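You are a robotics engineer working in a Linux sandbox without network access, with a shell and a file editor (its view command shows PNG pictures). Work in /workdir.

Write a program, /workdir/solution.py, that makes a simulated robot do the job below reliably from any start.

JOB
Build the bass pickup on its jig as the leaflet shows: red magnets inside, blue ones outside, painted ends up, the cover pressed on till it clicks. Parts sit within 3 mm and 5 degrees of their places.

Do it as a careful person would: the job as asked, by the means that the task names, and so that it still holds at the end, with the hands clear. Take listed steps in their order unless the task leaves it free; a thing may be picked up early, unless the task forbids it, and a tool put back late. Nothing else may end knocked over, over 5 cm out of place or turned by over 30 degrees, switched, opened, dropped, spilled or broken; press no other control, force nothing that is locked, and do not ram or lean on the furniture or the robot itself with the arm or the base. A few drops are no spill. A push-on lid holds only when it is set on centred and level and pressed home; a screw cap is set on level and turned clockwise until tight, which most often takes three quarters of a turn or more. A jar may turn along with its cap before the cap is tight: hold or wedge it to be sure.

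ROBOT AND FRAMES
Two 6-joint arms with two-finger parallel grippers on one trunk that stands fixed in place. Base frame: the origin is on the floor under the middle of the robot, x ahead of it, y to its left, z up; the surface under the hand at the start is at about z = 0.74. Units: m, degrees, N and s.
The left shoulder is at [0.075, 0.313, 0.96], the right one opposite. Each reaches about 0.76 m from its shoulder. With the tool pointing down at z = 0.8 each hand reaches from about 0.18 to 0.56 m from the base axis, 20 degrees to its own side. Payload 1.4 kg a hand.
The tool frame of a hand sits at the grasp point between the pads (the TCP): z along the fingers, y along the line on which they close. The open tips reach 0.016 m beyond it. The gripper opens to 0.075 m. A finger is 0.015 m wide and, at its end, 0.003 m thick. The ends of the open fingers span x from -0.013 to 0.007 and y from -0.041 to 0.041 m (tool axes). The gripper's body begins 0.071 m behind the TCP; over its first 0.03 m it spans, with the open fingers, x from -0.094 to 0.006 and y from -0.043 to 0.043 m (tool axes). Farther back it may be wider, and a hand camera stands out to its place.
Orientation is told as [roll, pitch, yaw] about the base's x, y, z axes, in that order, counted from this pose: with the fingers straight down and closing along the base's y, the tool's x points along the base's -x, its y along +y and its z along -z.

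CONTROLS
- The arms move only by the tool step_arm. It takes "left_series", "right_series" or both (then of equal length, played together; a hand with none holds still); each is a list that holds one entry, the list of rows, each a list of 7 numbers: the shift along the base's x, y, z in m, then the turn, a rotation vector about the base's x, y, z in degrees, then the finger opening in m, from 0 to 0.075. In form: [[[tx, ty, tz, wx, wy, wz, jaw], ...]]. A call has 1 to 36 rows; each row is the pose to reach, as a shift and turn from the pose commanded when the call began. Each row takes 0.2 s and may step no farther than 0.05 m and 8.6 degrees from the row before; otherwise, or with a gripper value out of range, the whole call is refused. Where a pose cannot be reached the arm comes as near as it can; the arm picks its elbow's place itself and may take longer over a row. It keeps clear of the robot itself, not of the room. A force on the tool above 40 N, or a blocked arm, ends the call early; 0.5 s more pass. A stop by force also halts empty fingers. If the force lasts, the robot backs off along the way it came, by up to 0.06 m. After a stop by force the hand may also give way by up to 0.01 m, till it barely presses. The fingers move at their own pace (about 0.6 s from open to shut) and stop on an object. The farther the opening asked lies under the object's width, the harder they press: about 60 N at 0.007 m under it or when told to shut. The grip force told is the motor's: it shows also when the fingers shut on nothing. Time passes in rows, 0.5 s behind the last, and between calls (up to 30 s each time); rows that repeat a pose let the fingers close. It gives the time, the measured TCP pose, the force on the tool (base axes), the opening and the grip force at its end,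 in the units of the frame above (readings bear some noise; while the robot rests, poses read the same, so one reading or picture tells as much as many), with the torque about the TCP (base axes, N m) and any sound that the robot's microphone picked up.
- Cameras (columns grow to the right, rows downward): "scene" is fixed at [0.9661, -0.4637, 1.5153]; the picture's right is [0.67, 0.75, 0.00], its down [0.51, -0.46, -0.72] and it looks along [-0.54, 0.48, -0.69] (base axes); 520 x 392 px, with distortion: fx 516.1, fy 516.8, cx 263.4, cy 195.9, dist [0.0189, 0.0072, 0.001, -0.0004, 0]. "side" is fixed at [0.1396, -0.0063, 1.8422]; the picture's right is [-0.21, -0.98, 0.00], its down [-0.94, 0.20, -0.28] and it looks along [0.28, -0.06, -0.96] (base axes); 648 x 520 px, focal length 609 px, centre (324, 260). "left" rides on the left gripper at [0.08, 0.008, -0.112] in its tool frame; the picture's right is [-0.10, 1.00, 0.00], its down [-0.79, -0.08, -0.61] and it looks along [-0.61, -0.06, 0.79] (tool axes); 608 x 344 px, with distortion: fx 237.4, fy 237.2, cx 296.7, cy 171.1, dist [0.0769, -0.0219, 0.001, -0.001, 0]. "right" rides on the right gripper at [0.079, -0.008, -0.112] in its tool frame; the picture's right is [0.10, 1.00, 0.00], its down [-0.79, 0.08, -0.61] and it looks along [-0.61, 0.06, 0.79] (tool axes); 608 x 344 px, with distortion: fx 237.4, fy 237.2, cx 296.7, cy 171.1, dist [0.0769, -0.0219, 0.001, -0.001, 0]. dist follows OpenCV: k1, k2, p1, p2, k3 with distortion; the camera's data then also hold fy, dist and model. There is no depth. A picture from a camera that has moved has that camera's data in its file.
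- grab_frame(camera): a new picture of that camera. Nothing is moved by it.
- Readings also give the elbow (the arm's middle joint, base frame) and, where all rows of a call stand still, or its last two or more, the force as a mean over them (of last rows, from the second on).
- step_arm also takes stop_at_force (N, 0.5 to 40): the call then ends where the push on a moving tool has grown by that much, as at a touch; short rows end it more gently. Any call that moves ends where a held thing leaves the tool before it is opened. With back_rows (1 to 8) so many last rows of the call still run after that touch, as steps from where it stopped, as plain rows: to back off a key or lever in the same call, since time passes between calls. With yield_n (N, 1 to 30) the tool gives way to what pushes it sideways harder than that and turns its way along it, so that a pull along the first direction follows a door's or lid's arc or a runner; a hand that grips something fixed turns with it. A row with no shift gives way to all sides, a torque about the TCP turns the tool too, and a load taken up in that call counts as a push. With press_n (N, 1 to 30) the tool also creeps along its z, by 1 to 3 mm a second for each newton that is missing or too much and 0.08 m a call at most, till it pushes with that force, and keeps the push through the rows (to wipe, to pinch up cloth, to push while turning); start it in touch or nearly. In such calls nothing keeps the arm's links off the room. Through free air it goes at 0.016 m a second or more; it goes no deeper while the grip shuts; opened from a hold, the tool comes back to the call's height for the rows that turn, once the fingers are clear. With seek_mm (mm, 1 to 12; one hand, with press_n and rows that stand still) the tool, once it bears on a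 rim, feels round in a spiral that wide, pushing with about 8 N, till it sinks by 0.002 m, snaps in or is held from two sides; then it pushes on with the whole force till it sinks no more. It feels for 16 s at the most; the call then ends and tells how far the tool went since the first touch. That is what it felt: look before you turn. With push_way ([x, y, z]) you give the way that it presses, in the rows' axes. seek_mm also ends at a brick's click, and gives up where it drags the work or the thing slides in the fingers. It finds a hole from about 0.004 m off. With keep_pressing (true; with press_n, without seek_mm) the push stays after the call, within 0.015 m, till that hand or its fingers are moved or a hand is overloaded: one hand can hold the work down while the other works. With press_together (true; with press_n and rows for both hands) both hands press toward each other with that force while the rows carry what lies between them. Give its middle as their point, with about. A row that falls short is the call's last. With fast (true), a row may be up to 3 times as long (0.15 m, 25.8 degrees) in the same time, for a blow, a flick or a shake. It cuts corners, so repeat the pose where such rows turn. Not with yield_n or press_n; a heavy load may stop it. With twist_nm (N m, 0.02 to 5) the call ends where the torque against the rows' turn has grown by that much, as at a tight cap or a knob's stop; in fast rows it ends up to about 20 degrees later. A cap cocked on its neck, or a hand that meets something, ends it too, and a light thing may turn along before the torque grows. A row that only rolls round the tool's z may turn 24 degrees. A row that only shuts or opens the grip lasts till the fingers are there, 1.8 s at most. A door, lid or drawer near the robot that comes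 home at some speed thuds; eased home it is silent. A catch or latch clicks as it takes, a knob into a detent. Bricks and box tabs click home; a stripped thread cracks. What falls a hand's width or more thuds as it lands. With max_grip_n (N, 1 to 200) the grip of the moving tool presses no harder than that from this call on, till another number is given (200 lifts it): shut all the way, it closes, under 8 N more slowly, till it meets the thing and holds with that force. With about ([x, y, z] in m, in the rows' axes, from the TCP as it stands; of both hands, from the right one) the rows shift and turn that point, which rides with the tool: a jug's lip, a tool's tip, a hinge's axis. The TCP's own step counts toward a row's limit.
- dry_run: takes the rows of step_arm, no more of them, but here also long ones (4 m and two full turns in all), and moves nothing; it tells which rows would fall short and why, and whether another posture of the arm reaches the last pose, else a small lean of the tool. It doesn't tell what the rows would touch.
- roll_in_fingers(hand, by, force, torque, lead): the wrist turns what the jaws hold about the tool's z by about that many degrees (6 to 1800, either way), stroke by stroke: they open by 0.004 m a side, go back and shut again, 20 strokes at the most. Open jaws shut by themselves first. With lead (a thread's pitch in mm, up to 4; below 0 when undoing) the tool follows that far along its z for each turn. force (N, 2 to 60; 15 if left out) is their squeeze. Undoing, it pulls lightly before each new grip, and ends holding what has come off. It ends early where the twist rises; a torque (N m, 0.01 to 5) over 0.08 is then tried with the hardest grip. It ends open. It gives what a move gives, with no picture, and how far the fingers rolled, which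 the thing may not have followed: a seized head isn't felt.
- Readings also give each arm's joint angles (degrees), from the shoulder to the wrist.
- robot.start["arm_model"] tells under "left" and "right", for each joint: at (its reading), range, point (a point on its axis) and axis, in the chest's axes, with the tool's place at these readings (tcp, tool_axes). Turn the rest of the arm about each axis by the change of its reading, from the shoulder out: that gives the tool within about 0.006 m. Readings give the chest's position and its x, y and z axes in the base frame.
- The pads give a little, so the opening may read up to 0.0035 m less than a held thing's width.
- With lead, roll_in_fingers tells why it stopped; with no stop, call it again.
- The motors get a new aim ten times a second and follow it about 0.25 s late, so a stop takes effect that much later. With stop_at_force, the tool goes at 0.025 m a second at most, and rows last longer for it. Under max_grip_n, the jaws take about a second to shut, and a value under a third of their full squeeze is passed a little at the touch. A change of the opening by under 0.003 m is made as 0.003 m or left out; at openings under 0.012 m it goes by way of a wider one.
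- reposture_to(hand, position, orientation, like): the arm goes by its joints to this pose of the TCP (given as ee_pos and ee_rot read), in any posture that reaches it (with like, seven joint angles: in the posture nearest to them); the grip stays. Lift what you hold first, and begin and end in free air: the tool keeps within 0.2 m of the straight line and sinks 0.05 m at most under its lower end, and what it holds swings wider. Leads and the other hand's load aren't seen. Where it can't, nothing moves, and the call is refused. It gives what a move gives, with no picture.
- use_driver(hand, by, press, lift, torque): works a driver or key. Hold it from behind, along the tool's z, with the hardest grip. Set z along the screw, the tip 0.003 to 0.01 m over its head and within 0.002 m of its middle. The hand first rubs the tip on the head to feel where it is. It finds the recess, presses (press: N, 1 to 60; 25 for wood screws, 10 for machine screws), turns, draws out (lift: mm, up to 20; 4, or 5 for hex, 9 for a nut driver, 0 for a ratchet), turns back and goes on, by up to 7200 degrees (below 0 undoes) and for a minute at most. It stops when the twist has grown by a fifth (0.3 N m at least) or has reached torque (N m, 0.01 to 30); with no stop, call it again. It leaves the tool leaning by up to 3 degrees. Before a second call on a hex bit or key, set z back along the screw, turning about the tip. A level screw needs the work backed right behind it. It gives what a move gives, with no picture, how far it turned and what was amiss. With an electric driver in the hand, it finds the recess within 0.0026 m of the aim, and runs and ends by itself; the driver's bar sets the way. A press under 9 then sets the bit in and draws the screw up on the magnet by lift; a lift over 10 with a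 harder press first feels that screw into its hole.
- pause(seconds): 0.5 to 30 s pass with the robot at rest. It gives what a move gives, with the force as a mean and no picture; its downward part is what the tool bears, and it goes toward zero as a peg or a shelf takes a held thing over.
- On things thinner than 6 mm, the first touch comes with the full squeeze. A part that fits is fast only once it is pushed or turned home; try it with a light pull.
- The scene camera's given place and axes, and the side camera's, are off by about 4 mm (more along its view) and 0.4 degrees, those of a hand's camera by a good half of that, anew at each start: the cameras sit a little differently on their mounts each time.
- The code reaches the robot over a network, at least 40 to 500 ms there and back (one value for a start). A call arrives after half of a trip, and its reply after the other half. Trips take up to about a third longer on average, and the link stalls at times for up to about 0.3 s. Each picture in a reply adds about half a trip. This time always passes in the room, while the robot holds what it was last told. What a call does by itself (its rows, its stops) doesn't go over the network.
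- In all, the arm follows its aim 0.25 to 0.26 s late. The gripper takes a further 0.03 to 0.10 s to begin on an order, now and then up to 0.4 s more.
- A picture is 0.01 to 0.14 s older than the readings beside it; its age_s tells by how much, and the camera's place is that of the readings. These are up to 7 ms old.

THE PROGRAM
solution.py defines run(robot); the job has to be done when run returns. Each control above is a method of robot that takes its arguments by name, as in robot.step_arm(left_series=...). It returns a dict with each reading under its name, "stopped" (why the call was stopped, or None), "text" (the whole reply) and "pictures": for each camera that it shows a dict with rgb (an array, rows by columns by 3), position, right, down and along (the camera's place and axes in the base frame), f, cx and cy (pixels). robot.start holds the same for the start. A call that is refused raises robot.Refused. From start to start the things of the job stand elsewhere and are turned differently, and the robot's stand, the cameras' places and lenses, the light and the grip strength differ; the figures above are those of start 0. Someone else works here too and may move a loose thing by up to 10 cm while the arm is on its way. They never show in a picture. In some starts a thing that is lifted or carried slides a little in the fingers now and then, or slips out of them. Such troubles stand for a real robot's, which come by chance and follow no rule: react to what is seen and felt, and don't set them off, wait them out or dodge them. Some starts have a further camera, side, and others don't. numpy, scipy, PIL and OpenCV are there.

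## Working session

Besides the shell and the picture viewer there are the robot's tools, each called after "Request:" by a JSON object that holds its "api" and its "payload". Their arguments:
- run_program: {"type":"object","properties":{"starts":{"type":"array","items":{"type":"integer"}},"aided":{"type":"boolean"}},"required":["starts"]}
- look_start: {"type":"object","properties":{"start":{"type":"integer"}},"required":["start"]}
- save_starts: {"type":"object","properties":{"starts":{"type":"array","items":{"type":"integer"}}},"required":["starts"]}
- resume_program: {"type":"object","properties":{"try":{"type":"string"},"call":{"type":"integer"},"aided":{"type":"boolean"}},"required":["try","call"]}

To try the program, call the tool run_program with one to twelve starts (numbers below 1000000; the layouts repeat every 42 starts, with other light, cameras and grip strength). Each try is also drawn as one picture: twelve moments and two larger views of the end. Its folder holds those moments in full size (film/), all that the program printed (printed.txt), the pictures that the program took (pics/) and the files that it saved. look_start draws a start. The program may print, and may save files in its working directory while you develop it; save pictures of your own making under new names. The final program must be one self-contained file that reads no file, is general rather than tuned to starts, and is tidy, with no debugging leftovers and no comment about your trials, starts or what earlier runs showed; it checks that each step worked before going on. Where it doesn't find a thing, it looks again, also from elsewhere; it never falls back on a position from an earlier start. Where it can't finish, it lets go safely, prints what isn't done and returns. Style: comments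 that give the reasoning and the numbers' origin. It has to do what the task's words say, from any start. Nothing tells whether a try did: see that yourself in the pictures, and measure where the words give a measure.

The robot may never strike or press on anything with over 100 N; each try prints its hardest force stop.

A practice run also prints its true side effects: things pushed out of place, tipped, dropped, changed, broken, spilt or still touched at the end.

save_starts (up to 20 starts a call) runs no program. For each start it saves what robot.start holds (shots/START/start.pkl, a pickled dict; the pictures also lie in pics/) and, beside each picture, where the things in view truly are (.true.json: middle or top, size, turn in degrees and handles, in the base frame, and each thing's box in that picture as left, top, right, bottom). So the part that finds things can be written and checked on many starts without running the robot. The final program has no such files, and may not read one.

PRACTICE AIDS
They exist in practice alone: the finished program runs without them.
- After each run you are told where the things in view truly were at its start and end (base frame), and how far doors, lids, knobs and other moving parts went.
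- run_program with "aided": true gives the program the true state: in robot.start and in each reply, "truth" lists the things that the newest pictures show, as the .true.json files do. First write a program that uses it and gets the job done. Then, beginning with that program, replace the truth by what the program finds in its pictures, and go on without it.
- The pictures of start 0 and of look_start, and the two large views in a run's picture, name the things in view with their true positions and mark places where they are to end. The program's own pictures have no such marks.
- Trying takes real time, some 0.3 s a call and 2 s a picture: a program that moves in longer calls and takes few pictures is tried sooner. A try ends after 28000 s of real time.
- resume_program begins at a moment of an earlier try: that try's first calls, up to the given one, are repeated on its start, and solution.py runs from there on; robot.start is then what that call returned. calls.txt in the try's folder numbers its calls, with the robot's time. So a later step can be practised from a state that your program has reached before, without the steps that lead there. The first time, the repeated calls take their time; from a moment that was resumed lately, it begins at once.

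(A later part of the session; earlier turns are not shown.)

View /workdir/ends51.png

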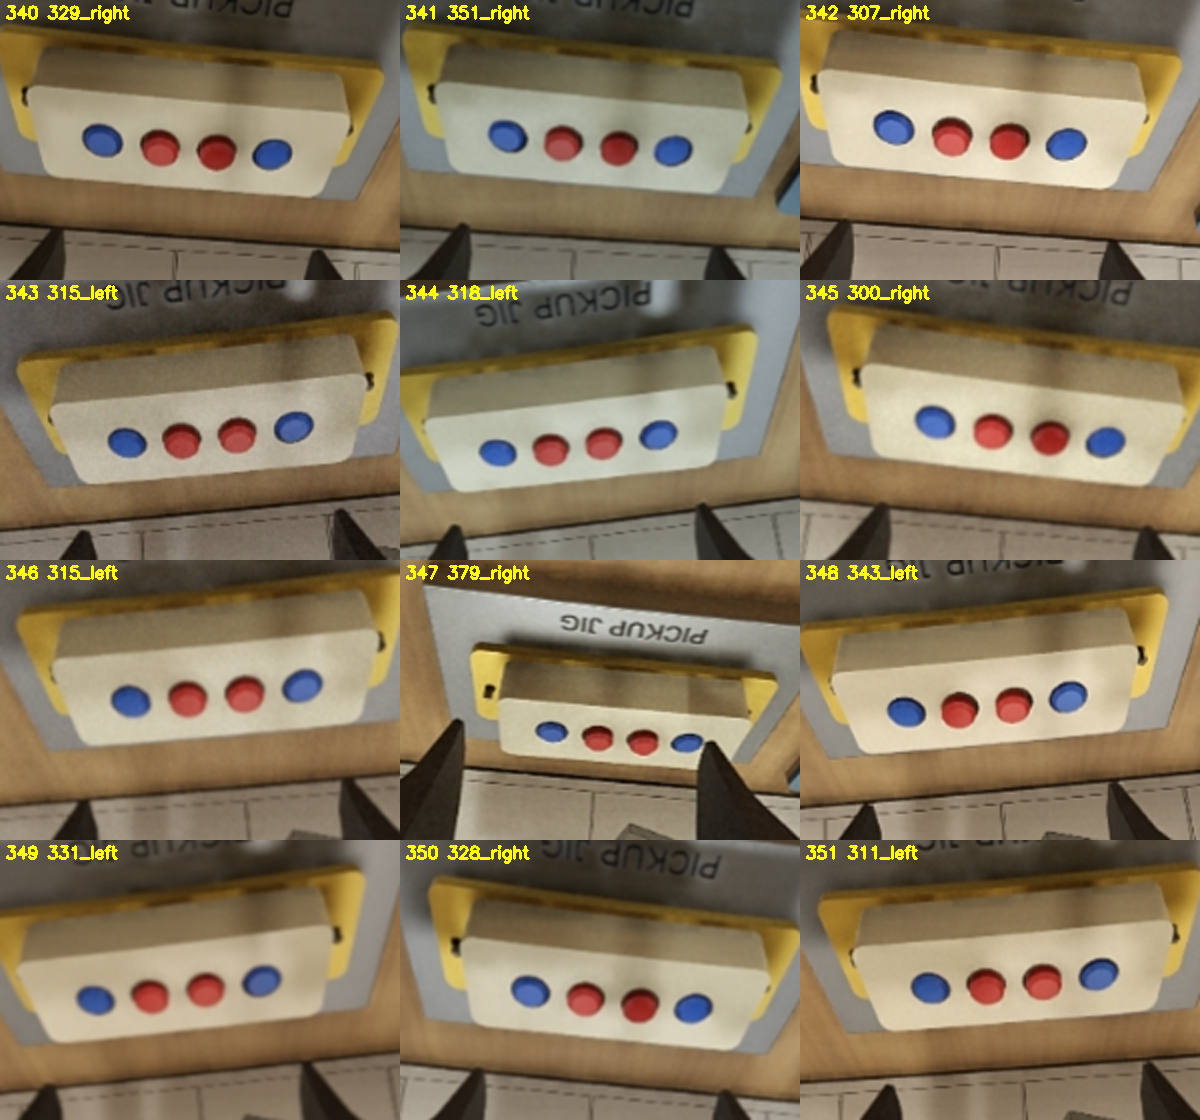

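Request:
{"api": "run_program", "payload": {"starts": [364,365,366,367,368,369,370,371,372,373,374,375], "aided": false}}

```text
start 364: the program ran to its end; ended at 2321 s after 941 calls; force stops 0; side effects: none; picture: runs/052_start364/film.png
truly, at the start (base frame, m): brass baseplate middle [0.491, 0.39, 0.764], turned -8.0 degrees; copper coil middle [0.553, -0.06, 0.759], turned -64.0 degrees; short magnet middle [0.443, -0.052, 0.752], turned -16.0 degrees; tall magnet middle [0.431, -0.206, 0.753], turned 4.0 degrees; tall magnet middle [0.467, -0.018, 0.753], turned 19.0 degrees; short magnet middle [0.435, -0.111, 0.752], turned 67.0 degrees; top plate middle [0.523, 0.303, 0.759], turned -1.0 degrees; pickup cover middle [0.522, 0.233, 0.76], turned -1.0 degrees; yellow patch plug middle [0.51, -0.286, 0.747], turned 2.0 degrees; yellow patch lead middle [0.53, -0.409, 0.743]; yellow patch plug middle [0.55, -0.286, 0.747], turned 2.0 degrees; plate board middle [0.516, 0.306, 0.748], turned -91.0 degrees; blue patch plug middle [0.59, -0.286, 0.747], turned 2.0 degrees; blue patch lead middle [0.61, -0.409, 0.743]; pickup jig middle [0.52, 0.1, 0.753], turned -90.0 degrees; blue patch plug middle [0.63, -0.286, 0.747], turned 2.0 degrees
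truly, at the end (base frame, m): 
truly, parts that move: middle fret slides from 0 (shut) to 2 (open) mm: 0 at the start, 0 to 0 on the way, 0 at the end
Setback: the coil slipped out of the fingers
Setback: the blue magnet slipped out of the fingers
Setback: the blue magnet is not where it was
Setback: the blue part is not found
Setback: the blue part is not found
Setback: the blue part is not found
Setback: the blue part is not found
Setback: the blue part is not found
Setback: the blue part is not found
Setback: the blue part is not found
Setback: the blue part is not found
Setback: the blue part is not found
Setback: the blue part is not found
Not done: magnets, top plate, cover

start 365: the program ran to its end; ended at 751 s after 328 calls; force stops 0; side effects: none; picture: runs/052_start365/film.png
truly, at the start (base frame, m): brass baseplate middle [0.403, 0.32, 0.76], turned 158.0 degrees; copper coil middle [0.47, -0.209, 0.759], turned -65.0 degrees; short magnet middle [0.417, -0.056, 0.746], turned -179.0 degrees; tall magnet middle [0.462, -0.066, 0.753], turned 179.0 degrees; tall magnet middle [0.377, -0.238, 0.753], turned 139.0 degrees; short magnet middle [0.39, -0.175, 0.752], turned -172.0 degrees; top plate middle [0.47, 0.259, 0.759], turned 3.0 degrees; pickup cover middle [0.474, 0.189, 0.76], turned 3.0 degrees; plate board middle [0.464, 0.261, 0.748], turned -87.0 degrees; magnet board middle [0.47, -0.165, 0.746], turned -90.0 degrees; pickup jig middle [0.47, 0.05, 0.753], turned -90.0 degrees; red patch plug middle [0.46, 0.435, 0.747], turned -178.0 degrees; yellow patch plug middle [0.46, -0.336, 0.747], turned 2.0 degrees; pickup leaflet middle [0.634, 0.05, 0.883], turned -90.0 degrees; red patch plug middle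 [0.5, 0.435, 0.747], turned -178.0 degrees; yellow patch plug middle [0.5, -0.336, 0.747], turned 2.0 degrees
truly, at the end (base frame, m): brass baseplate middle [0.47, 0.05, 0.763], turned 90.0 degrees; copper coil middle [0.47, 0.051, 0.768], turned 90.0 degrees; short magnet middle [0.47, 0.08, 0.773], turned 89.0 degrees; tall magnet middle [0.47, 0.041, 0.774], turned -1.0 degrees; tall magnet middle [0.47, 0.06, 0.774], turned 64.0 degrees; short magnet middle [0.469, 0.021, 0.773], turned -16.0 degrees; top plate middle [0.47, 0.051, 0.777], turned -90.0 degrees; pickup cover middle [0.47, 0.05, 0.771], turned -91.0 degrees; yellow patch plug middle [0.46, -0.336, 0.747], turned 2.0 degrees; red patch plug middle [0.46, 0.435, 0.747], turned -178.0 degrees; yellow patch lead middle [0.48, -0.459, 0.743]; yellow patch plug middle [0.5, -0.336, 0.747], turned 2.0 degrees; red patch plug middle [0.5, 0.435, 0.747], turned -178.0 degrees; plate board middle [0.464, 0.261, 0.748], turned -87.0 degrees; red patch lead middle [0.481, 0.559, 0.743]; blue patch plug middle [0.54, -0.336, 0.747], turned 2.0 degrees
The pickup is built and its cover has clicked.

start 366: the program ran to its end; ended at 697 s after 307 calls; force stops 0; side effects: none; picture: runs/052_start366/film.png
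truly, at the start (base frame, m): brass baseplate middle [0.41, 0.207, 0.761], turned 43.0 degrees; copper coil middle [0.385, -0.22, 0.754], turned -74.0 degrees; short magnet middle [0.44, -0.243, 0.756], turned -90.0 degrees; tall magnet middle [0.44, -0.199, 0.758], turned -90.0 degrees; tall magnet middle [0.383, -0.354, 0.753], turned -45.0 degrees; short magnet middle [0.471, -0.169, 0.752], turned 15.0 degrees; top plate middle [0.464, 0.162, 0.759], turned -3.0 degrees; pickup cover middle [0.403, 0.09, 0.76], turned -37.0 degrees; plate board middle [0.458, 0.165, 0.748], turned -93.0 degrees; pickup jig middle [0.47, -0.05, 0.753], turned -90.0 degrees; magnet board middle [0.47, -0.265, 0.746], turned -90.0 degrees; pickup leaflet middle [0.635, -0.022, 0.883], turned -91.0 degrees; red patch plug middle [0.46, 0.335, 0.747], turned -178.0 degrees; red patch plug middle [0.5, 0.335, 0.747], turned -178.0 degrees; green patch plug middle [0.54, 0.335, 0.747], turned -178.0 degrees; yellow patch plug middle [0.46, -0.436, 0.747], turned 2.0 degrees
truly, at the end (base frame, m): brass baseplate middle [0.47, -0.05, 0.763], turned -90.0 degrees; copper coil middle [0.47, -0.05, 0.768], turned 90.0 degrees; short magnet middle [0.469, -0.079, 0.773], turned -166.0 degrees; tall magnet middle [0.47, -0.059, 0.774], turned -166.0 degrees; tall magnet middle [0.469, -0.04, 0.774], turned -120.0 degrees; short magnet middle [0.47, -0.02, 0.773], turned -152.0 degrees; top plate middle [0.47, -0.05, 0.777], turned -89.0 degrees; pickup cover middle [0.47, -0.05, 0.771], turned -89.0 degrees; yellow patch plug middle [0.46, -0.436, 0.747], turned 2.0 degrees; red patch plug middle [0.46, 0.335, 0.747], turned -178.0 degrees; red patch lead middle [0.481, 0.459,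 0.743]; yellow patch plug middle [0.5, -0.436, 0.747], turned 2.0 degrees; red patch plug middle [0.5, 0.335, 0.747], turned -178.0 degrees; magnet board middle [0.47, -0.265, 0.746], turned -90.0 degrees; yellow patch lead middle [0.48, -0.559, 0.743]; blue patch plug middle [0.54, -0.436, 0.747], turned 2.0 degrees
truly, parts that move: middle fret slides from 0 (shut) to 2 (open) mm: 0 at the start, 0 to 0 on the way, 0 at the end
Setback: the blue magnet is not where it was
The pickup is built and its cover has clicked.

start 367: the program ran to its end; ended at 793 s after 373 calls; force stops 0; side effects: none; picture: runs/052_start367/film.png
truly, at the start (base frame, m): brass baseplate middle [0.479, 0.318, 0.756], turned -4.0 degrees; copper coil middle [0.592, -0.108, 0.759], turned -70.0 degrees; short magnet middle [0.483, -0.253, 0.752], turned -175.0 degrees; tall magnet middle [0.482, -0.218, 0.753], turned -31.0 degrees; tall magnet middle [0.479, -0.148, 0.753], turned 96.0 degrees; short magnet middle [0.54, -0.1, 0.756], turned -47.0 degrees; top plate middle [0.577, 0.262, 0.759], turned 0.0 degrees; pickup cover middle [0.577, 0.192, 0.76], turned 0.0 degrees; plate board middle [0.57, 0.265, 0.748], turned -90.0 degrees; yellow patch plug middle [0.56, -0.335, 0.747], turned 2.0 degrees; yellow patch lead middle [0.58, -0.459, 0.743]; pickup jig middle [0.57, 0.05, 0.753], turned -90.0 degrees; yellow patch plug middle [0.6, -0.335, 0.747], turned 2.0 degrees; red patch plug middle [0.56, 0.435, 0.747], turned -178.0 degrees; red patch plug middle [0.6, 0.435, 0.747], turned -178.0 degrees; blue patch plug middle [0.64, -0.335, 0.747], turned 2.0 degrees
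truly, at the end (base frame, m): brass baseplate middle [0.57, 0.051, 0.763], turned 90.0 degrees; copper coil middle [0.57, 0.051, 0.768], turned -90.0 degrees; short magnet middle [0.569, 0.022, 0.773], turned -131.0 degrees; tall magnet middle [0.569, 0.041, 0.774], turned 15.0 degrees; tall magnet middle [0.569, 0.061, 0.774], turned 139.0 degrees; short magnet middle [0.569, 0.08, 0.773], turned -121.0 degrees; top plate middle [0.57, 0.051, 0.777], turned -90.0 degrees; pickup cover middle [0.57, 0.051, 0.771], turned -90.0 degrees; red patch plug middle [0.56, 0.435, 0.747], turned -178.0 degrees; yellow patch plug middle [0.56, -0.335, 0.747], turned 2.0 degrees; yellow patch lead middle [0.58, -0.459, 0.743]; plate board middle [0.57, 0.265, 0.748], turned -90.0 degrees; red patch plug middle [0.6, 0.435, 0.747], turned -178.0 degrees; yellow patch plug middle [0.6, -0.335, 0.747], turned 2.0 degrees; red patch lead middle [0.58, 0.559, 0.743]; green patch plug middle [0.64, 0.435, 0.747], turned -178.0 degrees
truly, parts that move: middle fret slides from 0 (shut) to 2 (open) mm: 0 at the start, 0 to 0 on the way, 0 at the end
The pickup is built and its cover has clicked.

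start 368: the program ran to its end; ended at 589 s after 279 calls; force stops 0; side effects: none; picture: runs/052_start368/film.png
truly, at the start (base frame, m): brass baseplate middle [0.384, 0.207, 0.756], turned -174.0 degrees; copper coil middle [0.455, -0.223, 0.759], turned -134.0 degrees; short magnet middle [0.388, -0.275, 0.752], turned 92.0 degrees; tall magnet middle [0.383, -0.354, 0.753], turned 177.0 degrees; tall magnet middle [0.386, -0.175, 0.753], turned 125.0 degrees; short magnet middle [0.44, -0.331, 0.756], turned -90.0 degrees; top plate middle [0.477, 0.162, 0.759], turned 0.0 degrees; pickup cover middle [0.47, 0.101, 0.76], turned -6.0 degrees; plate board middle [0.47, 0.165, 0.748], turned -90.0 degrees; pickup jig middle [0.47, -0.05, 0.753], turned -90.0 degrees; magnet board middle [0.47, -0.265, 0.746], turned -90.0 degrees; pickup leaflet middle [0.634, -0.05, 0.883], turned -90.0 degrees; red patch plug middle [0.46, 0.335, 0.747], turned -178.0 degrees; red patch plug middle [0.5, 0.335, 0.747], turned -178.0 degrees; yellow patch plug middle [0.46, -0.436, 0.747], turned 2.0 degrees; green patch plug middle [0.54, 0.335, 0.747], turned -178.0 degrees
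truly, at the end (base frame, m): brass baseplate middle [0.47, -0.05, 0.763], turned 90.0 degrees; copper coil middle [0.47, -0.05, 0.768], turned -90.0 degrees; short magnet middle [0.47, -0.021, 0.773], turned 32.0 degrees; tall magnet middle [0.47, -0.06, 0.774], turned 100.0 degrees; tall magnet middle [0.47, -0.04, 0.774], turned 48.0 degrees; short magnet middle [0.47, -0.079, 0.773], turned -164.0 degrees; top plate middle [0.47, -0.051, 0.777], turned -90.0 degrees; pickup cover middle [0.47, -0.05, 0.771], turned -90.0 degrees; yellow patch plug middle [0.46, -0.436, 0.747], turned 2.0 degrees; red patch plug middle [0.46, 0.335, 0.747], turned -178.0 degrees; yellow patch plug middle [0.5, -0.436, 0.747], turned 2.0 degrees; magnet board middle [0.47, -0.265, 0.746], turned -90.0 degrees; red patch lead middle [0.481, 0.459, 0.743]; red patch plug middle [0.5, 0.335, 0.747], turned -178.0 degrees; blue patch plug middle [0.54, -0.436, 0.747], turned 2.0 degrees; yellow patch lead middle [0.48, -0.559, 0.743]
The pickup is built and its cover has clicked.

start 369: the program ran to its end; ended at 623 s after 260 calls; force stops 0; side effects: none; picture: runs/052_start369/film.png
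truly, at the start (base frame, m): brass baseplate middle [0.41, 0.306, 0.76], turned 28.0 degrees; copper coil middle [0.482, -0.304, 0.759], turned -85.0 degrees; short magnet middle [0.392, -0.214, 0.752], turned 38.0 degrees; tall magnet middle [0.389, -0.112, 0.753], turned -68.0 degrees; tall magnet middle [0.539, -0.1, 0.753], turned -95.0 degrees; short magnet middle [0.396, -0.307, 0.752], turned -174.0 degrees; top plate middle [0.477, 0.212, 0.759], turned 0.0 degrees; pickup cover middle [0.379, 0.132, 0.758], turned 25.0 degrees; magnet board middle [0.47, -0.215, 0.746], turned -90.0 degrees; pickup jig middle [0.47, 0.0, 0.753], turned -90.0 degrees; plate board middle [0.47, 0.215, 0.748], turned -90.0 degrees; pickup leaflet middle [0.634, 0.0, 0.883], turned -90.0 degrees; yellow patch plug middle [0.46, -0.386, 0.747], turned 2.0 degrees; red patch plug middle [0.46, 0.385, 0.747], turned -178.0 degrees; yellow patch plug middle [0.5, -0.386, 0.747], turned -52.0 degrees; red patch plug middle [0.5, 0.385, 0.747], turned -178.0 degrees
truly, at the end (base frame, m): brass baseplate middle [0.47, -0.001, 0.763], turned -90.0 degrees; copper coil middle [0.47, -0.001, 0.768], turned 90.0 degrees; short magnet middle [0.469, -0.03, 0.773], turned -35.0 degrees; tall magnet middle [0.469, -0.011, 0.774], turned -144.0 degrees; tall magnet middle [0.469, 0.009, 0.774], turned -77.0 degrees; short magnet middle [0.47, 0.028, 0.773], turned 105.0 degrees; top plate middle [0.47, 0.0, 0.777], turned -92.0 degrees; pickup cover middle [0.47, -0.001, 0.771], turned 89.0 degrees; yellow patch plug middle [0.46, -0.386, 0.747], turned 0.0 degrees; red patch plug middle [0.46, 0.385, 0.747], turned -178.0 degrees; yellow patch plug middle [0.5, -0.386, 0.747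], turned 1.0 degrees; yellow patch lead middle [0.48, -0.509, 0.743]; red patch plug middle [0.5, 0.385, 0.747], turned -178.0 degrees; red patch lead middle [0.481, 0.509, 0.743]; blue patch plug middle [0.54, -0.386, 0.747], turned 2.0 degrees; magnet board middle [0.47, -0.215, 0.746], turned -90.0 degrees
truly, parts that move: middle fret slides from 0 (shut) to 2 (open) mm: 0 at the start, 0 to 0 on the way, 0 at the end
The pickup is built and its cover has clicked.

start 370: the program ran to its end; ended at 685 s after 295 calls; force stops 0; side effects: none; picture: runs/052_start370/film.png
truly, at the start (base frame, m): brass baseplate middle [0.431, 0.21, 0.754], turned -106.0 degrees; copper coil middle [0.57, -0.299, 0.759], turned -72.0 degrees; short magnet middle [0.432, -0.291, 0.752], turned -105.0 degrees; tall magnet middle [0.522, -0.216, 0.753], turned 25.0 degrees; tall magnet middle [0.431, -0.388, 0.753], turned 29.0 degrees; short magnet middle [0.429, -0.257, 0.752], turned -146.0 degrees; top plate middle [0.527, 0.112, 0.759], turned 0.0 degrees; pickup cover middle [0.527, 0.042, 0.76], turned 0.0 degrees; magnet board middle [0.52, -0.315, 0.746], turned -90.0 degrees; pickup jig middle [0.52, -0.1, 0.753], turned -90.0 degrees; red patch lead middle [0.531, 0.409, 0.743]; red patch plug middle [0.51, 0.285, 0.747], turned -178.0 degrees; red patch plug middle [0.55, 0.285, 0.747], turned -178.0 degrees; green patch lead middle [0.61, 0.409, 0.743]; yellow patch plug middle [0.51, -0.486, 0.747], turned 2.0 degrees; green patch plug middle [0.59, 0.285, 0.747], turned -178.0 degrees
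truly, at the end (base frame, m): brass baseplate middle [0.519, -0.101, 0.763], turned -90.0 degrees; copper coil middle [0.519, -0.101, 0.768], turned 90.0 degrees; short magnet middle [0.519, -0.131, 0.773], turned 165.0 degrees; tall magnet middle [0.519, -0.092, 0.774], turned 85.0 degrees; tall magnet middle [0.519, -0.111, 0.774], turned -46.0 degrees; short magnet middle [0.519, -0.072, 0.773], turned 125.0 degrees; top plate middle [0.519, -0.101, 0.777], turned -90.0 degrees; pickup cover middle [0.519, -0.101, 0.771], turned 89.0 degrees; yellow patch plug middle [0.51, -0.486, 0.747], turned 2.0 degrees; magnet board middle [0.52, -0.315, 0.746], turned -90.0 degrees; red patch plug middle [0.51, 0.285, 0.747], turned -178.0 degrees; red patch lead middle [0.531, 0.409, 0.743]; yellow patch plug middle [0.55, -0.486, 0.747], turned 2.0 degrees; red patch plug middle [0.55, 0.285, 0.747], turned -178.0 degrees; blue patch plug middle [0.59, -0.486, 0.747], turned 2.0 degrees; yellow patch lead middle [0.53, -0.609, 0.743]
truly, parts that move: middle fret slides from 0 (shut) to 2 (open) mm: 0 at the start, 0 to 0 on the way, 0 at the end
The pickup is built and its cover has clicked.

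start 371: the program ran to its end; ended at 734 s after 307 calls; force stops 0; side effects: none; picture: runs/052_start371/film.png
truly, at the start (base frame, m): brass baseplate middle [0.547, 0.166, 0.764], turned -164.0 degrees; copper coil middle [0.553, -0.368, 0.759], turned 152.0 degrees; short magnet middle [0.446, -0.317, 0.752], turned -44.0 degrees; tall magnet middle [0.477, -0.217, 0.753], turned 144.0 degrees; tall magnet middle [0.546, -0.216, 0.753], turned -76.0 degrees; short magnet middle [0.427, -0.396, 0.752], turned -155.0 degrees; top plate middle [0.527, 0.112, 0.759], turned 0.0 degrees; pickup cover middle [0.425, 0.184, 0.756], turned -82.0 degrees; pickup jig middle [0.52, -0.1, 0.753], turned -90.0 degrees; magnet board middle [0.52, -0.315, 0.746], turned -90.0 degrees; red patch lead middle [0.531, 0.409, 0.743]; pickup leaflet middle [0.684, -0.1, 0.883], turned -90.0 degrees; red patch plug middle [0.51, 0.285, 0.747], turned -178.0 degrees; red patch plug middle [0.55, 0.285, 0.747], turned -178.0 degrees; plate board middle [0.52, 0.115, 0.748], turned -90.0 degrees; green patch lead middle [0.61, 0.409, 0.743]
truly, at the end (base frame, m): brass baseplate middle [0.519, -0.101, 0.763], turned -90.0 degrees; copper coil middle [0.519, -0.101, 0.768], turned -90.0 degrees; short magnet middle [0.519, -0.131, 0.773], turned -118.0 degrees; tall magnet middle [0.519, -0.092, 0.774], turned 70.0 degrees; tall magnet middle [0.519, -0.111, 0.774], turned 105.0 degrees; short magnet middle [0.518, -0.072, 0.773], turned -17.0 degrees; top plate middle [0.519, -0.101, 0.777], turned 90.0 degrees; pickup cover middle [0.519, -0.101, 0.771], turned -90.0 degrees; red patch plug middle [0.51, 0.285, 0.747], turned -178.0 degrees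; yellow patch plug middle [0.51, -0.486, 0.747], turned 2.0 degrees; red patch lead middle [0.531, 0.409, 0.743]; magnet board middle [0.52, -0.315, 0.746], turned -90.0 degrees; red patch plug middle [0.55, 0.285, 0.747], turned -178.0 degrees; yellow patch plug middle [0.55, -0.486, 0.747], turned 2.0 degrees; green patch plug middle [0.59, 0.285, 0.747], turned -178.0 degrees; blue patch plug middle [0.59, -0.486, 0.747], turned 2.0 degrees
truly, parts that move: middle fret slides from 0 (shut) to 2 (open) mm: 0 at the start, 0 to 0 on the way, 0 at the end
The pickup is built and its cover has clicked.

start 372: the program ran to its end; ended at 687 s after 299 calls; force stops 0; side effects: none; picture: runs/052_start372/film.png
truly, at the start (base frame, m): brass baseplate middle [0.586, 0.291, 0.759], turned 114.0 degrees; copper coil middle [0.454, -0.309, 0.754], turned 172.0 degrees; short magnet middle [0.438, -0.16, 0.752], turned -65.0 degrees; tall magnet middle [0.445, -0.193, 0.753], turned 52.0 degrees; tall magnet middle [0.439, -0.111, 0.753], turned 162.0 degrees; short magnet middle [0.426, -0.248, 0.752], turned 31.0 degrees; top plate middle [0.527, 0.212, 0.759], turned 0.0 degrees; pickup cover middle [0.441, 0.306, 0.758], turned -81.0 degrees; plate board middle [0.52, 0.215, 0.748], turned -90.0 degrees; yellow patch plug middle [0.51, -0.386, 0.747], turned 2.0 degrees; red patch plug middle [0.51, 0.385, 0.747], turned -178.0 degrees; yellow patch lead middle [0.53, -0.509, 0.743]; yellow patch plug middle [0.55, -0.386, 0.747], turned 2.0 degrees; pickup jig middle [0.52, 0.0, 0.753], turned -90.0 degrees; red patch plug middle [0.55, 0.385, 0.747], turned -178.0 degrees; blue patch plug middle [0.59, -0.386, 0.747],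 turned 2.0 degrees
truly, at the end (base frame, m): brass baseplate middle [0.52, -0.001, 0.763], turned 90.0 degrees; short magnet middle [0.52, -0.029, 0.773], turned -135.0 degrees; tall magnet middle [0.52, -0.01, 0.774], turned -70.0 degrees; tall magnet middle [0.52, 0.009, 0.774], turned -120.0 degrees; short magnet middle [0.52, 0.029, 0.773], turned 105.0 degrees; top plate middle [0.521, 0.0, 0.777], turned -90.0 degrees; pickup cover middle [0.52, -0.001, 0.771], turned -90.0 degrees; red patch plug middle [0.51, 0.385, 0.747], turned -178.0 degrees; yellow patch plug middle [0.51, -0.386, 0.747], turned 2.0 degrees; red patch plug middle [0.55, 0.385, 0.747], turned -178.0 degrees; yellow patch plug middle [0.55, -0.386, 0.747], turned 2.0 degrees; red patch lead middle [0.531, 0.509, 0.743]; yellow patch lead middle [0.53, -0.509, 0.743]; plate board middle [0.52, 0.215, 0.748], turned -90.0 degrees; magnet board middle [0.52, -0.215, 0.746], turned -90.0 degrees; green patch plug middle [0.591, 0.385, 0.747], turned -176.0 degrees
truly, parts that move: middle fret slides from 0 (shut) to 2 (open) mm: 0 at the start, 0 to 0 on the way, 0 at the end
Setback: the coil is not where it was
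The pickup is built and its cover has clicked.

start 373: the program ran to its end; ended at 640 s after 263 calls; force stops 0; side effects: none; picture: runs/052_start373/film.png
truly, at the start (base frame, m): brass baseplate middle [0.566, 0.251, 0.757], turned -88.0 degrees; copper coil middle [0.583, -0.335, 0.759], turned 92.0 degrees; short magnet middle [0.443, -0.212, 0.752], turned 103.0 degrees; tall magnet middle [0.434, -0.348, 0.753], turned -30.0 degrees; tall magnet middle [0.49, -0.287, 0.758], turned -90.0 degrees; short magnet middle [0.517, -0.161, 0.752], turned 75.0 degrees; top plate middle [0.514, 0.165, 0.759], turned 1.0 degrees; pickup cover middle [0.515, 0.095, 0.76], turned 1.0 degrees; plate board middle [0.507, 0.167, 0.748], turned -89.0 degrees; yellow patch plug middle [0.51, -0.436, 0.747], turned 2.0 degrees; pickup jig middle [0.52, -0.05, 0.753], turned -90.0 degrees; yellow patch lead middle [0.53, -0.559, 0.743]; red patch plug middle [0.51, 0.335, 0.747], turned -178.0 degrees; yellow patch plug middle [0.55, -0.436, 0.747], turned 2.0 degrees; red patch plug middle [0.55, 0.335, 0.747], turned -178.0 degrees; blue patch plug middle [0.59, -0.436, 0.747], turned 2.0 degrees
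truly, at the end (base frame, m): brass baseplate middle [0.52, -0.05, 0.763], turned -90.0 degrees; copper coil middle [0.519, -0.05, 0.768], turned -90.0 degrees; short magnet middle [0.519, -0.02, 0.773], turned 178.0 degrees; tall magnet middle [0.519, -0.06, 0.774], turned 105.0 degrees; tall magnet middle [0.519, -0.04, 0.774], turned 124.0 degrees; short magnet middle [0.519, -0.079, 0.773], turned 143.0 degrees; top plate middle [0.519, -0.05, 0.777], turned -89.0 degrees; pickup cover middle [0.52, -0.05, 0.771], turned -89.0 degrees; red patch plug middle [0.51, 0.335, 0.747], turned -178.0 degrees; yellow patch plug middle [0.51, -0.436, 0.747], turned 2.0 degrees; red patch lead middle [0.531, 0.459, 0.743]; red patch plug middle [0.55, 0.335, 0.747], turned -178.0 degrees; yellow patch plug middle [0.55, -0.436, 0.747], turned 2.0 degrees; magnet board middle [0.52, -0.265, 0.746], turned -90.0 degrees; yellow patch lead middle [0.53, -0.559, 0.743]; green patch plug middle [0.59, 0.335, 0.747], turned -178.0 degrees
The pickup is built and its cover has clicked.

start 374: the program ran to its end; ended at 734 s after 295 calls; force stops 0; side effects: none; picture: runs/052_start374/film.png
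truly, at the start (base frame, m): brass baseplate middle [0.399, 0.228, 0.758], turned -142.0 degrees; copper coil middle [0.489, -0.184, 0.759], turned -154.0 degrees; short magnet middle [0.376, -0.273, 0.752], turned 161.0 degrees; tall magnet middle [0.384, -0.202, 0.753], turned -146.0 degrees; tall magnet middle [0.398, -0.355, 0.753], turned 47.0 degrees; short magnet middle [0.452, -0.37, 0.746], turned 124.0 degrees; top plate middle [0.477, 0.162, 0.759], turned 0.0 degrees; pickup cover middle [0.443, 0.056, 0.757], turned 178.0 degrees; pickup jig middle [0.47, -0.05, 0.753], turned -90.0 degrees; plate board middle [0.47, 0.165, 0.748], turned -90.0 degrees; magnet board middle [0.47, -0.265, 0.746], turned -90.0 degrees; pickup leaflet middle [0.634, -0.05, 0.883], turned -90.0 degrees; red patch plug middle [0.46, 0.335, 0.747], turned -178.0 degrees; yellow patch plug middle [0.46, -0.436, 0.747], turned 2.0 degrees; red patch plug middle [0.5, 0.335, 0.747], turned -178.0 degrees; yellow patch plug middle [0.5, -0.436, 0.747], turned 2.0 degrees
truly, at the end (base frame, m): brass baseplate middle [0.47, -0.05, 0.763], turned 90.0 degrees; copper coil middle [0.47, -0.05, 0.768], turned -90.0 degrees; short magnet middle [0.469, -0.021, 0.773], turned 86.0 degrees; tall magnet middle [0.469, -0.04, 0.774], turned 136.0 degrees; tall magnet middle [0.469, -0.06, 0.774], turned -28.0 degrees; short magnet middle [0.469, -0.079, 0.773], turned -165.0 degrees; top plate middle [0.469, -0.05, 0.777], turned -90.0 degrees; pickup cover middle [0.47, -0.05, 0.771], turned 90.0 degrees; yellow patch plug middle [0.46, -0.436, 0.747], turned 2.0 degrees; red patch plug middle [0.46, 0.335, 0.747], turned -178.0 degrees; red patch lead middle [0.481, 0.459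, 0.743]; yellow patch plug middle [0.5, -0.436, 0.747], turned 2.0 degrees; magnet board middle [0.47, -0.265, 0.746], turned -90.0 degrees; red patch plug middle [0.5, 0.335, 0.747], turned -178.0 degrees; yellow patch lead middle [0.48, -0.559, 0.743]; blue patch plug middle [0.54, -0.436, 0.747], turned 2.0 degrees
truly, parts that move: middle fret slides from 0 (shut) to 2 (open) mm: 0 at the start, 0 to 0 on the way, 0 at the end
The pickup is built and its cover has clicked.

start 375: the program ran to its end; ended at 694 s after 326 calls; force stops 0; side effects: none; picture: runs/052_start375/film.png
truly, at the start (base frame, m): brass baseplate middle [0.439, 0.256, 0.757], turned 15.0 degrees; copper coil middle [0.561, -0.239, 0.759], turned -86.0 degrees; short magnet middle [0.425, -0.289, 0.752], turned -113.0 degrees; tall magnet middle [0.565, -0.167, 0.753], turned 150.0 degrees; tall magnet middle [0.548, -0.359, 0.753], turned -57.0 degrees; short magnet middle [0.426, -0.356, 0.752], turned 39.0 degrees; top plate middle [0.527, 0.162, 0.759], turned 0.0 degrees; pickup cover middle [0.527, 0.092, 0.76], turned 0.0 degrees; magnet board middle [0.52, -0.265, 0.746], turned -90.0 degrees; red patch plug middle [0.51, 0.335, 0.747], turned -178.0 degrees; pickup jig middle [0.52, -0.05, 0.753], turned -90.0 degrees; red patch lead middle [0.531, 0.459, 0.743]; red patch plug middle [0.55, 0.335, 0.747], turned -178.0 degrees; yellow patch plug middle [0.51, -0.436, 0.747], turned 2.0 degrees; yellow patch plug middle [0.55, -0.436, 0.747], turned 2.0 degrees; green patch plug middle [0.59, 0.335, 0.747], turned -178.0 degrees
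truly, at the end (base frame, m): brass baseplate middle [0.519, -0.05, 0.763], turned -90.0 degrees; copper coil middle [0.519, -0.049, 0.768], turned 90.0 degrees; short magnet middle [0.519, -0.078, 0.773], turned 175.0 degrees; tall magnet middle [0.519, -0.059, 0.774], turned 165.0 degrees; tall magnet middle [0.519, -0.039, 0.774], turned 154.0 degrees; short magnet middle [0.519, -0.02, 0.773], turned 180.0 degrees; top plate middle [0.519, -0.049, 0.777], turned -90.0 degrees; pickup cover middle [0.519, -0.05, 0.771], turned -90.0 degrees; yellow patch plug middle [0.51, -0.436, 0.747], turned 2.0 degrees; red patch plug middle [0.51, 0.335, 0.747], turned -178.0 degrees; magnet board middle [0.52, -0.265, 0.746], turned -90.0 degrees; yellow patch plug middle [0.55, -0.436, 0.747], turned 2.0 degrees; red patch lead middle [0.531, 0.459, 0.743]; red patch plug middle [0.55, 0.335, 0.747], turned -178.0 degrees; yellow patch lead middle [0.53, -0.559, 0.743]; blue patch plug middle [0.59, -0.436, 0.747], turned 2.0 degrees
truly, parts that move: middle fret slides from 0 (shut) to 2 (open) mm: 0 at the start, 0 to 0 on the way, 0 at the end
The pickup is built and its cover has clicked.
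```

View /workdir/runs/052_start364/film.png

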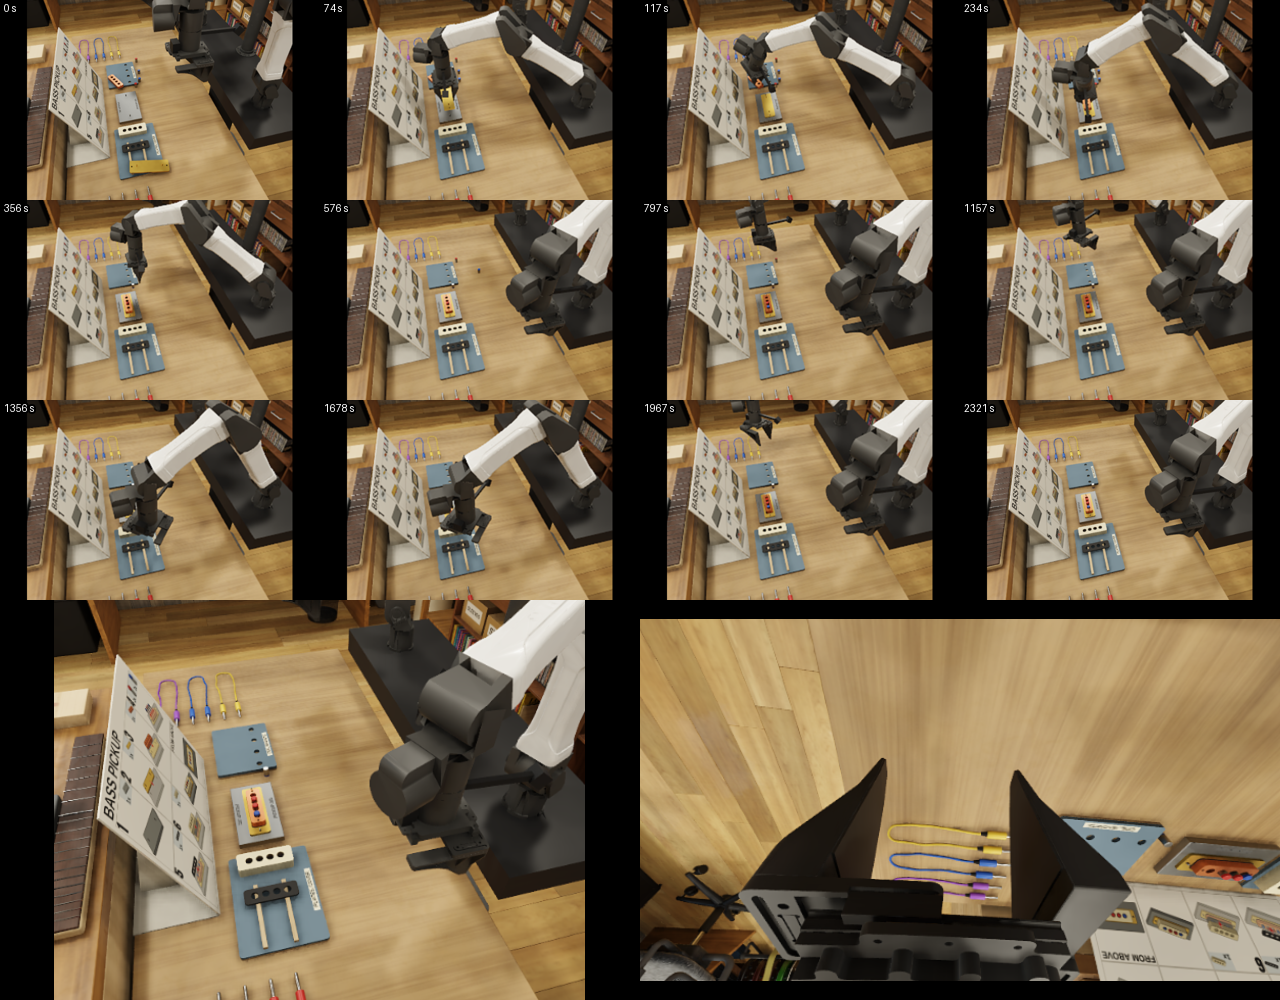

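```bash
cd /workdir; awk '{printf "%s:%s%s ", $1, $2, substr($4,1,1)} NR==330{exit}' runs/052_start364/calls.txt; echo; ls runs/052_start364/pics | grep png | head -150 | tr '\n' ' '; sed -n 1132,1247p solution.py
```

```text
1:1.1r 2:4.7s 3:4.8g 4:9.2s 5:9.3g 6:12.8s 7:12.9g 8:16.8s 9:17.6r 10:23.1s 11:23.1g 12:26.7s 13:26.8g 14:30.1s 15:30.2g 16:54.1s 17:54.9r 18:58.5s 19:58.6g 20:61.4s 21:61.5g 22:63.8s 23:63.9g 24:65.7s 25:67.9s 26:68.0g 27:73.8s 28:73.9g 29:76.2s 30:76.3g 31:80.0s 32:80.1g 33:83.8s 34:83.9g 35:87.6s 36:87.7g 37:89.4s 38:89.5g 39:91.6s 40:91.7g 41:93.4s 42:95.7s 43:97.1s 44:102.1s 45:102.2g 46:109.8s 47:109.9g 48:112.7s 49:112.8g 50:115.1s 51:115.2g 52:117.0s 53:119.3s 54:119.4g 55:122.9s 56:123.7r 57:125.1s 58:126.6s 59:128.8s 60:130.2s 61:135.3s 62:135.4g 63:139.4s 64:139.5g 65:143.3s 66:143.3g 67:147.5s 68:148.3r 69:153.9s 70:154.0g 71:158.0s 72:158.1g 73:161.6s 74:161.7g 75:195.4s 76:196.2r 77:202.6s 78:202.7g 79:205.5s 80:205.6g 81:208.0s 82:208.1g 83:209.9s 84:212.2s 85:212.3g 86:218.1s 87:219.9s 88:219.9g 89:222.3s 90:222.4g 91:226.1s 92:226.2g 93:229.8s 94:229.9g 95:233.6s 96:233.7g 97:235.3s 98:235.4g 99:237.6s 100:237.7g 101:239.4s 102:241.6s 103:243.0s 104:248.1s 105:248.2g 106:271.0s 107:274.4s 108:274.6g 109:277.4s 110:277.5g 111:280.1s 112:280.2g 113:282.0s 114:284.2s 115:284.3g 116:289.6s 117:294.0s 118:296.4s 119:296.5g 120:298.9s 121:299.0g 122:302.7s 123:302.8g 124:306.4s 125:306.6g 126:308.2s 127:308.3g 128:310.6s 129:310.8g 130:312.5s 131:314.7s 132:316.1s 133:320.6s 134:320.6g 135:338.0s 136:341.4s 137:341.5g 138:344.4s 139:344.5g 140:346.9s 141:347.0g 142:348.7s 143:350.9s 144:351.0g 145:355.5s 146:356.3r 147:357.7s 148:359.1s 149:361.6s 150:362.9s 151:367.8s 152:367.9g 153:371.7s 154:371.8g 155:375.5s 156:375.6g 157:379.8s 158:380.6r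 159:386.2s 160:386.3g 161:390.1s 162:390.2g 163:394.0s 164:394.1g 165:411.9s 166:412.0g 167:416.4s 168:416.4g 169:421.0s 170:421.1g 171:428.4s 172:429.2r 173:431.6s 174:431.7g 175:436.2s 176:436.3g 177:440.8s 178:440.8g 179:445.3s 180:445.4g 181:449.6s 182:449.7g 183:453.7s 184:453.8g 185:457.6s 186:457.8g 187:462.1s 188:462.9r 189:469.0s 190:469.1g 191:473.0s 192:473.1g 193:477.0s 194:477.1g 195:480.9s 196:481.0g 197:488.5s 198:488.6g 199:492.4s 200:492.5g 201:496.5s 202:496.6g 203:501.2s 204:501.3g 205:507.9s 206:508.7r 207:512.1s 208:512.2g 209:516.2s 210:516.3g 211:520.4s 212:520.5g 213:524.3s 214:524.4g 215:541.9s 216:546.2s 217:549.1s 218:549.2g 219:551.0s 220:553.2s 221:554.6s 222:559.1s 223:563.1s 224:563.2g 225:567.0s 226:567.1g 227:570.8s 228:570.8g 229:574.8s 230:575.6r 231:581.4s 232:581.5g 233:585.7s 234:585.8g 235:589.4s 236:589.5g 237:607.0s 238:607.1g 239:611.3s 240:611.4g 241:615.6s 242:615.7g 243:623.0s 244:623.8r 245:626.0s 246:626.1g 247:630.5s 248:630.5g 249:634.8s 250:634.9g 251:639.1s 252:639.2g 253:643.5s 254:643.5g 255:647.4s 256:647.6g 257:651.7s 258:651.8g 259:656.1s 260:656.9r 261:663.0s 262:663.1g 263:667.1s 264:667.2g 265:671.1s 266:671.2g 267:675.0s 268:675.1g 269:682.1s 270:682.2g 271:685.9s 272:686.0g 273:689.9s 274:690.0g 275:694.4s 276:694.5g 277:700.8s 278:701.6r 279:705.1s 280:705.2g 281:709.0s 282:709.0g 283:713.0s 284:713.1g 285:716.8s 286:716.9g 287:733.4s 288:733.5g 289:736.2s 290:736.3g 291:738.7s 292:738.8g 293:740.5s 294:742.7s 295:742.8g 296:747.5s 297:747.6g 298:749.9s 299:750.0g 300:753.8s 301:753.9g 302:757.5s 303:757.6g 304:761.4s 305:761.5g 306:763.1s 307:763.2g 308:765.6s 309:765.7g 310:767.3s 311:769.5s 312:771.0s 313:775.6s 314:775.7g 315:792.1s 316:792.9r 317:796.9s 318:797.0g 319:799.8s 320:799.9g 321:802.5s 322:802.6g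 323:804.2s 324:806.5s 325:806.5g 326:811.0s 327:811.1g 328:814.4s 329:816.0s 330:817.4s 
000_left.png 000_right.png 000_scene.png 000_side.png 003_left.png 006_left.png 008_left.png 014_right.png 016_right.png 019_right.png 024_left.png 027_left.png 029_left.png 033_left.png 036_left.png 038_left.png 041_left.png 043_left.png 046_left.png 048_left.png 050_left.png 057_left.png 060_left.png 062_left.png 064_left.png 068_left.png 078_left.png 080_left.png 083_left.png 088_right.png 090_right.png 092_right.png 097_left.png 099_left.png 1000_left.png 1002_left.png 102_left.png 105_left.png 109_left.png 111_left.png 113_left.png 115_left.png 118_left.png 120_left.png 122_left.png 128_left.png 132_left.png 134_left.png 136_left.png 139_left.png 144_left.png 146_left.png 148_left.png 151_left.png 153_left.png 155_left.png 160_left.png 164_left.png 166_left.png 168_left.png 171_left.png 180_left.png 182_left.png 185_left.png 189_right.png 191_right.png 193_right.png 196_right.png 198_right.png 200_right.png 204_left.png 207_left.png 209_left.png 211_left.png 213_left.png 215_left.png 217_left.png 222_right.png 224_right.png 226_right.png 228_right.png 231_right.png 233_right.png 235_right.png 237_right.png 241_left.png 244_left.png 246_left.png 248_left.png 253_left.png 259_left.png 261_left.png 263_left.png 268_right.png 270_right.png 272_right.png 275_right.png 277_right.png 279_right.png 283_left.png 285_left.png 287_left.png 290_left.png 292_left.png 294_left.png 296_left.png 300_right.png 302_right.png 304_right.png 307_right.png 309_right.png 311_right.png 313_right.png 315_right.png 319_left.png 321_left.png 324_left.png 326_left.png 328_left.png 330_left.png 332_left.png 335_left.png 337_left.png 339_left.png 342_left.png 344_left.png 346_left.png 348_left.png 350_left.png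 355_left.png 360_right.png 362_right.png 364_right.png 367_right.png 369_right.png 376_right.png 381_left.png 383_left.png 385_left.png 388_left.png 390_left.png 392_left.png 394_left.png 396_left.png 398_left.png 400_left.png 402_left.png 407_left.png 410_left.png 412_left.png     def room_for(self, shape, places):
        """Which places are on the table and not taken by a known plate that looks like the shape."""
        free = self.on_table(places)
        for plate in self.plates:
            if plate.pose is not None and plate.shape.tint == shape.tint:
                free &= ~plate.covers(places)
        return free

    def sightings(self, views, thing):
        """Where a plate or a board may be (support, shape, pose). It is most likely where it was,
        and least likely overturned. One view that shows it all and well gives 0.7 of support.
        The longer the search goes on, the more of the less likely patches are tried."""
        cells, count, found = np.dstack([PLAN, np.full(PLAN.shape[:2], TABLE)]), max(3, len(views) // 2), []
        height, doubt = (TABLE, GUESSED_LEVEL) if thing in self.boards else (TABLE + 11, GUESSED_LEANING)
        guesses = [(1.0, shape, guess) for shape in thing.postures for guess in patches(
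            views, shape, height if shape.tipping is None else TABLE + 4, count, self.room_for(shape, cells))]
        guesses += [(1.5, thing.shape, thing.former)] * (thing.former is not None)
        for favour, shape, guess in guesses:
            least = 0.6 if shape.tipping is None else 1.3
            found += [(favour * support, shape, pose) for support, pose in self.locate(views, shape, guess, doubt)
                      if support > least and self.room_for(shape, apply(pose, shape.corners(-8))).all()]
        return found

    def find_slabs(self, views):
        """Finds the plates and boards that aren't known. Those that can't have fallen over come
        first; the boards come last, as the plates hide much of them. Whatever is found also
        helps to place the pictures."""
        for thing in sorted(self.plates, key=lambda plate: len(plate.postures)) + self.boards:
            found = self.sightings(views, thing) if thing.pose is None else []
            if found:
                _, thing.shape, pose = max(found, key=lambda item: item[0])
                if thing in self.boards:
                    self.put(thing, flat(*pose[:2, 3], TABLE, yaw_of(pose)), SIGHTED_LEVEL, self.jig)
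                else:
                    self.put(thing, pose, SIGHTED_LEANING, self.jig)
                for view in views:
                    self.measure(view, thing)

    def surface(self, places):
        """The height of the topmost thing but a magnet at each of the places, or of the table."""
        heights = np.full(len(places), TABLE)
        for thing in self.known():
            local, size = apply(inv(thing.pose), places), thing.shape.size
            over = (np.abs(local[:, :2]) < size[:2] / 2 - 1).all(1) & (thing not in self.magnets)
            heights = np.maximum(heights, over * apply(thing.pose, local * (1, 1, 0) + size * UP)[:, 2])
        return heights

    def footholds(self, place):
        """Where a magnet seen at about this place could have its foot: on the surface there, or
        in a hole that is near enough."""
        feet = [np.r_[place[:2], self.surface(place[None])]]
        for thing in self.known():
            bottom = thing.shape.size[2] - MAGNET_HOLE_DEPTH if thing in self.boards else 0
            holes = [point(thing.pose, (x, y, bottom)) for x, y, radius in thing.shape.holes if radius > 6]
            feet += [hole for hole in holes if norm((hole - place)[:2]) < 9.7]
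        return feet

    def standing(self, patched, shape):
        """Upright magnets (support, pose), from points at which several views agree on a spot of paint."""
        found, length = [], shape.size[2]
        for view, spots, _ in patched:
            for spot in spots:
                points = np.array([view.ground(spot, TABLE + height) for height in range(2, 60, 2)])
                votes = np.zeros(len(points))
                for other, seen, streaks in patched:
                    pixels = other.pixels(points)
                    miss = norm(pixels[:, None] - seen, axis=2).min(1, initial=99)
                    shown = self.in_sight(other, points + UP)
                    near = norm(points - other.pose[:3, 3], axis=1) < 380
                    votes += np.where(miss < 5, 1 - (miss / 6) ** 2, shown * (-0.5 * near - sample(streaks, pixels)))
                end = points[votes.argmax()]
                foot = min(self.footholds(end), key=lambda foot: abs(foot[2] + length - end[2]))
                if votes.max() > 1.3 and end[2] - foot[2] > length - 8:
                    found.append((votes.max(), rigid(foot)))
        return found

    def lying(self, patched, shape):
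        """Lying magnets (support, pose). Their paint may show in a single view, so each spot of it
        is tried, on each surface, for steel that reaches out from it. The likeliest are checked
        by their edges."""
        views, guesses, half = [view for view, _, _ in patched], [], shape.size[0] / 2 - 2
        around = rigid(turn=np.outer(np.arange(0, 360, 10) * DEG, UP)) @ flat(half, 0, 0)
        levels = {TABLE} | {thing.heights[1::2].mean() for thing in self.known() if thing not in self.magnets}
        for view, spots, _ in patched:
            for spot, level in product(spots, levels):
                end = view.ground(spot, level + 9)
                poses = flat(*end[:2], level) @ around
                poses = poses[np.abs(self.surface(poses[:, :3, 3]) - level) < 1.5]
                if len(poses) and self.on_table(end) and self.in_sight(view, end[None])[0]:
                    seeing = [item for item in patched if self.in_sight(item[0], end[None])[0]]
                    steel = [other.colour_at("steel", inv(other.pose) @ poses, shape.skin[:, :3])
                             - other.colour_at("steel", inv(other.pose) @ poses, shape.halo[:, :3])
                             - sample(streaks, other.pixels([end])) for other, _, streaks in seeing]
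                    steel = np.average(steel, 0, [norm(end - other.pose[:3, 3]) ** -3 for other, _, _ in seeing])
                    guesses.append((steel.max(), poses[steel.argmax()]))
        tried = []
        for steel, pose in sorted(guesses, key=lambda guess: -guess[0]):
            if steel > 0.55 and len(tried) < 6 and all(norm((pose - other)[:3, 3]) > 5 for other in tried):
                tried.append(pose)
        found = [item for guess in tried for item in self.locate(views, shape, guess, SIGHTED_LYING)]
        return [(support, pose) for support, pose in found if support > 0.6]

    def find_magnets(self, views):
        """Finds the magnets that aren't known."""
        for find, shapes, doubt in ((self.standing, UPRIGHT_MAGNET, SIGHTED_UPRIGHT),
                                    (self.lying, LYING_MAGNET, SIGHTED_LYING)):
            for colour, shape in shapes.items():
                wanted = [magnet for magnet in self.magnets if magnet.pose is None and magnet.shape.colour == colour]
                found = find([(view, *view.spots(colour)) for view in views], shape) if wanted else []
                for _, pose in sorted(found, key=lambda item: -item[0]):
                    taken = any(norm((magnet.pose - pose)[:2, 3]) < 10
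                                for magnet in self.magnets if magnet.pose is not None)
                    if wanted and not taken and self.on_table(pose[:3, 3]):
                        wanted[0].shape = shape
                        self.put(wanted.pop(0), pose, doubt, self.jig)
```

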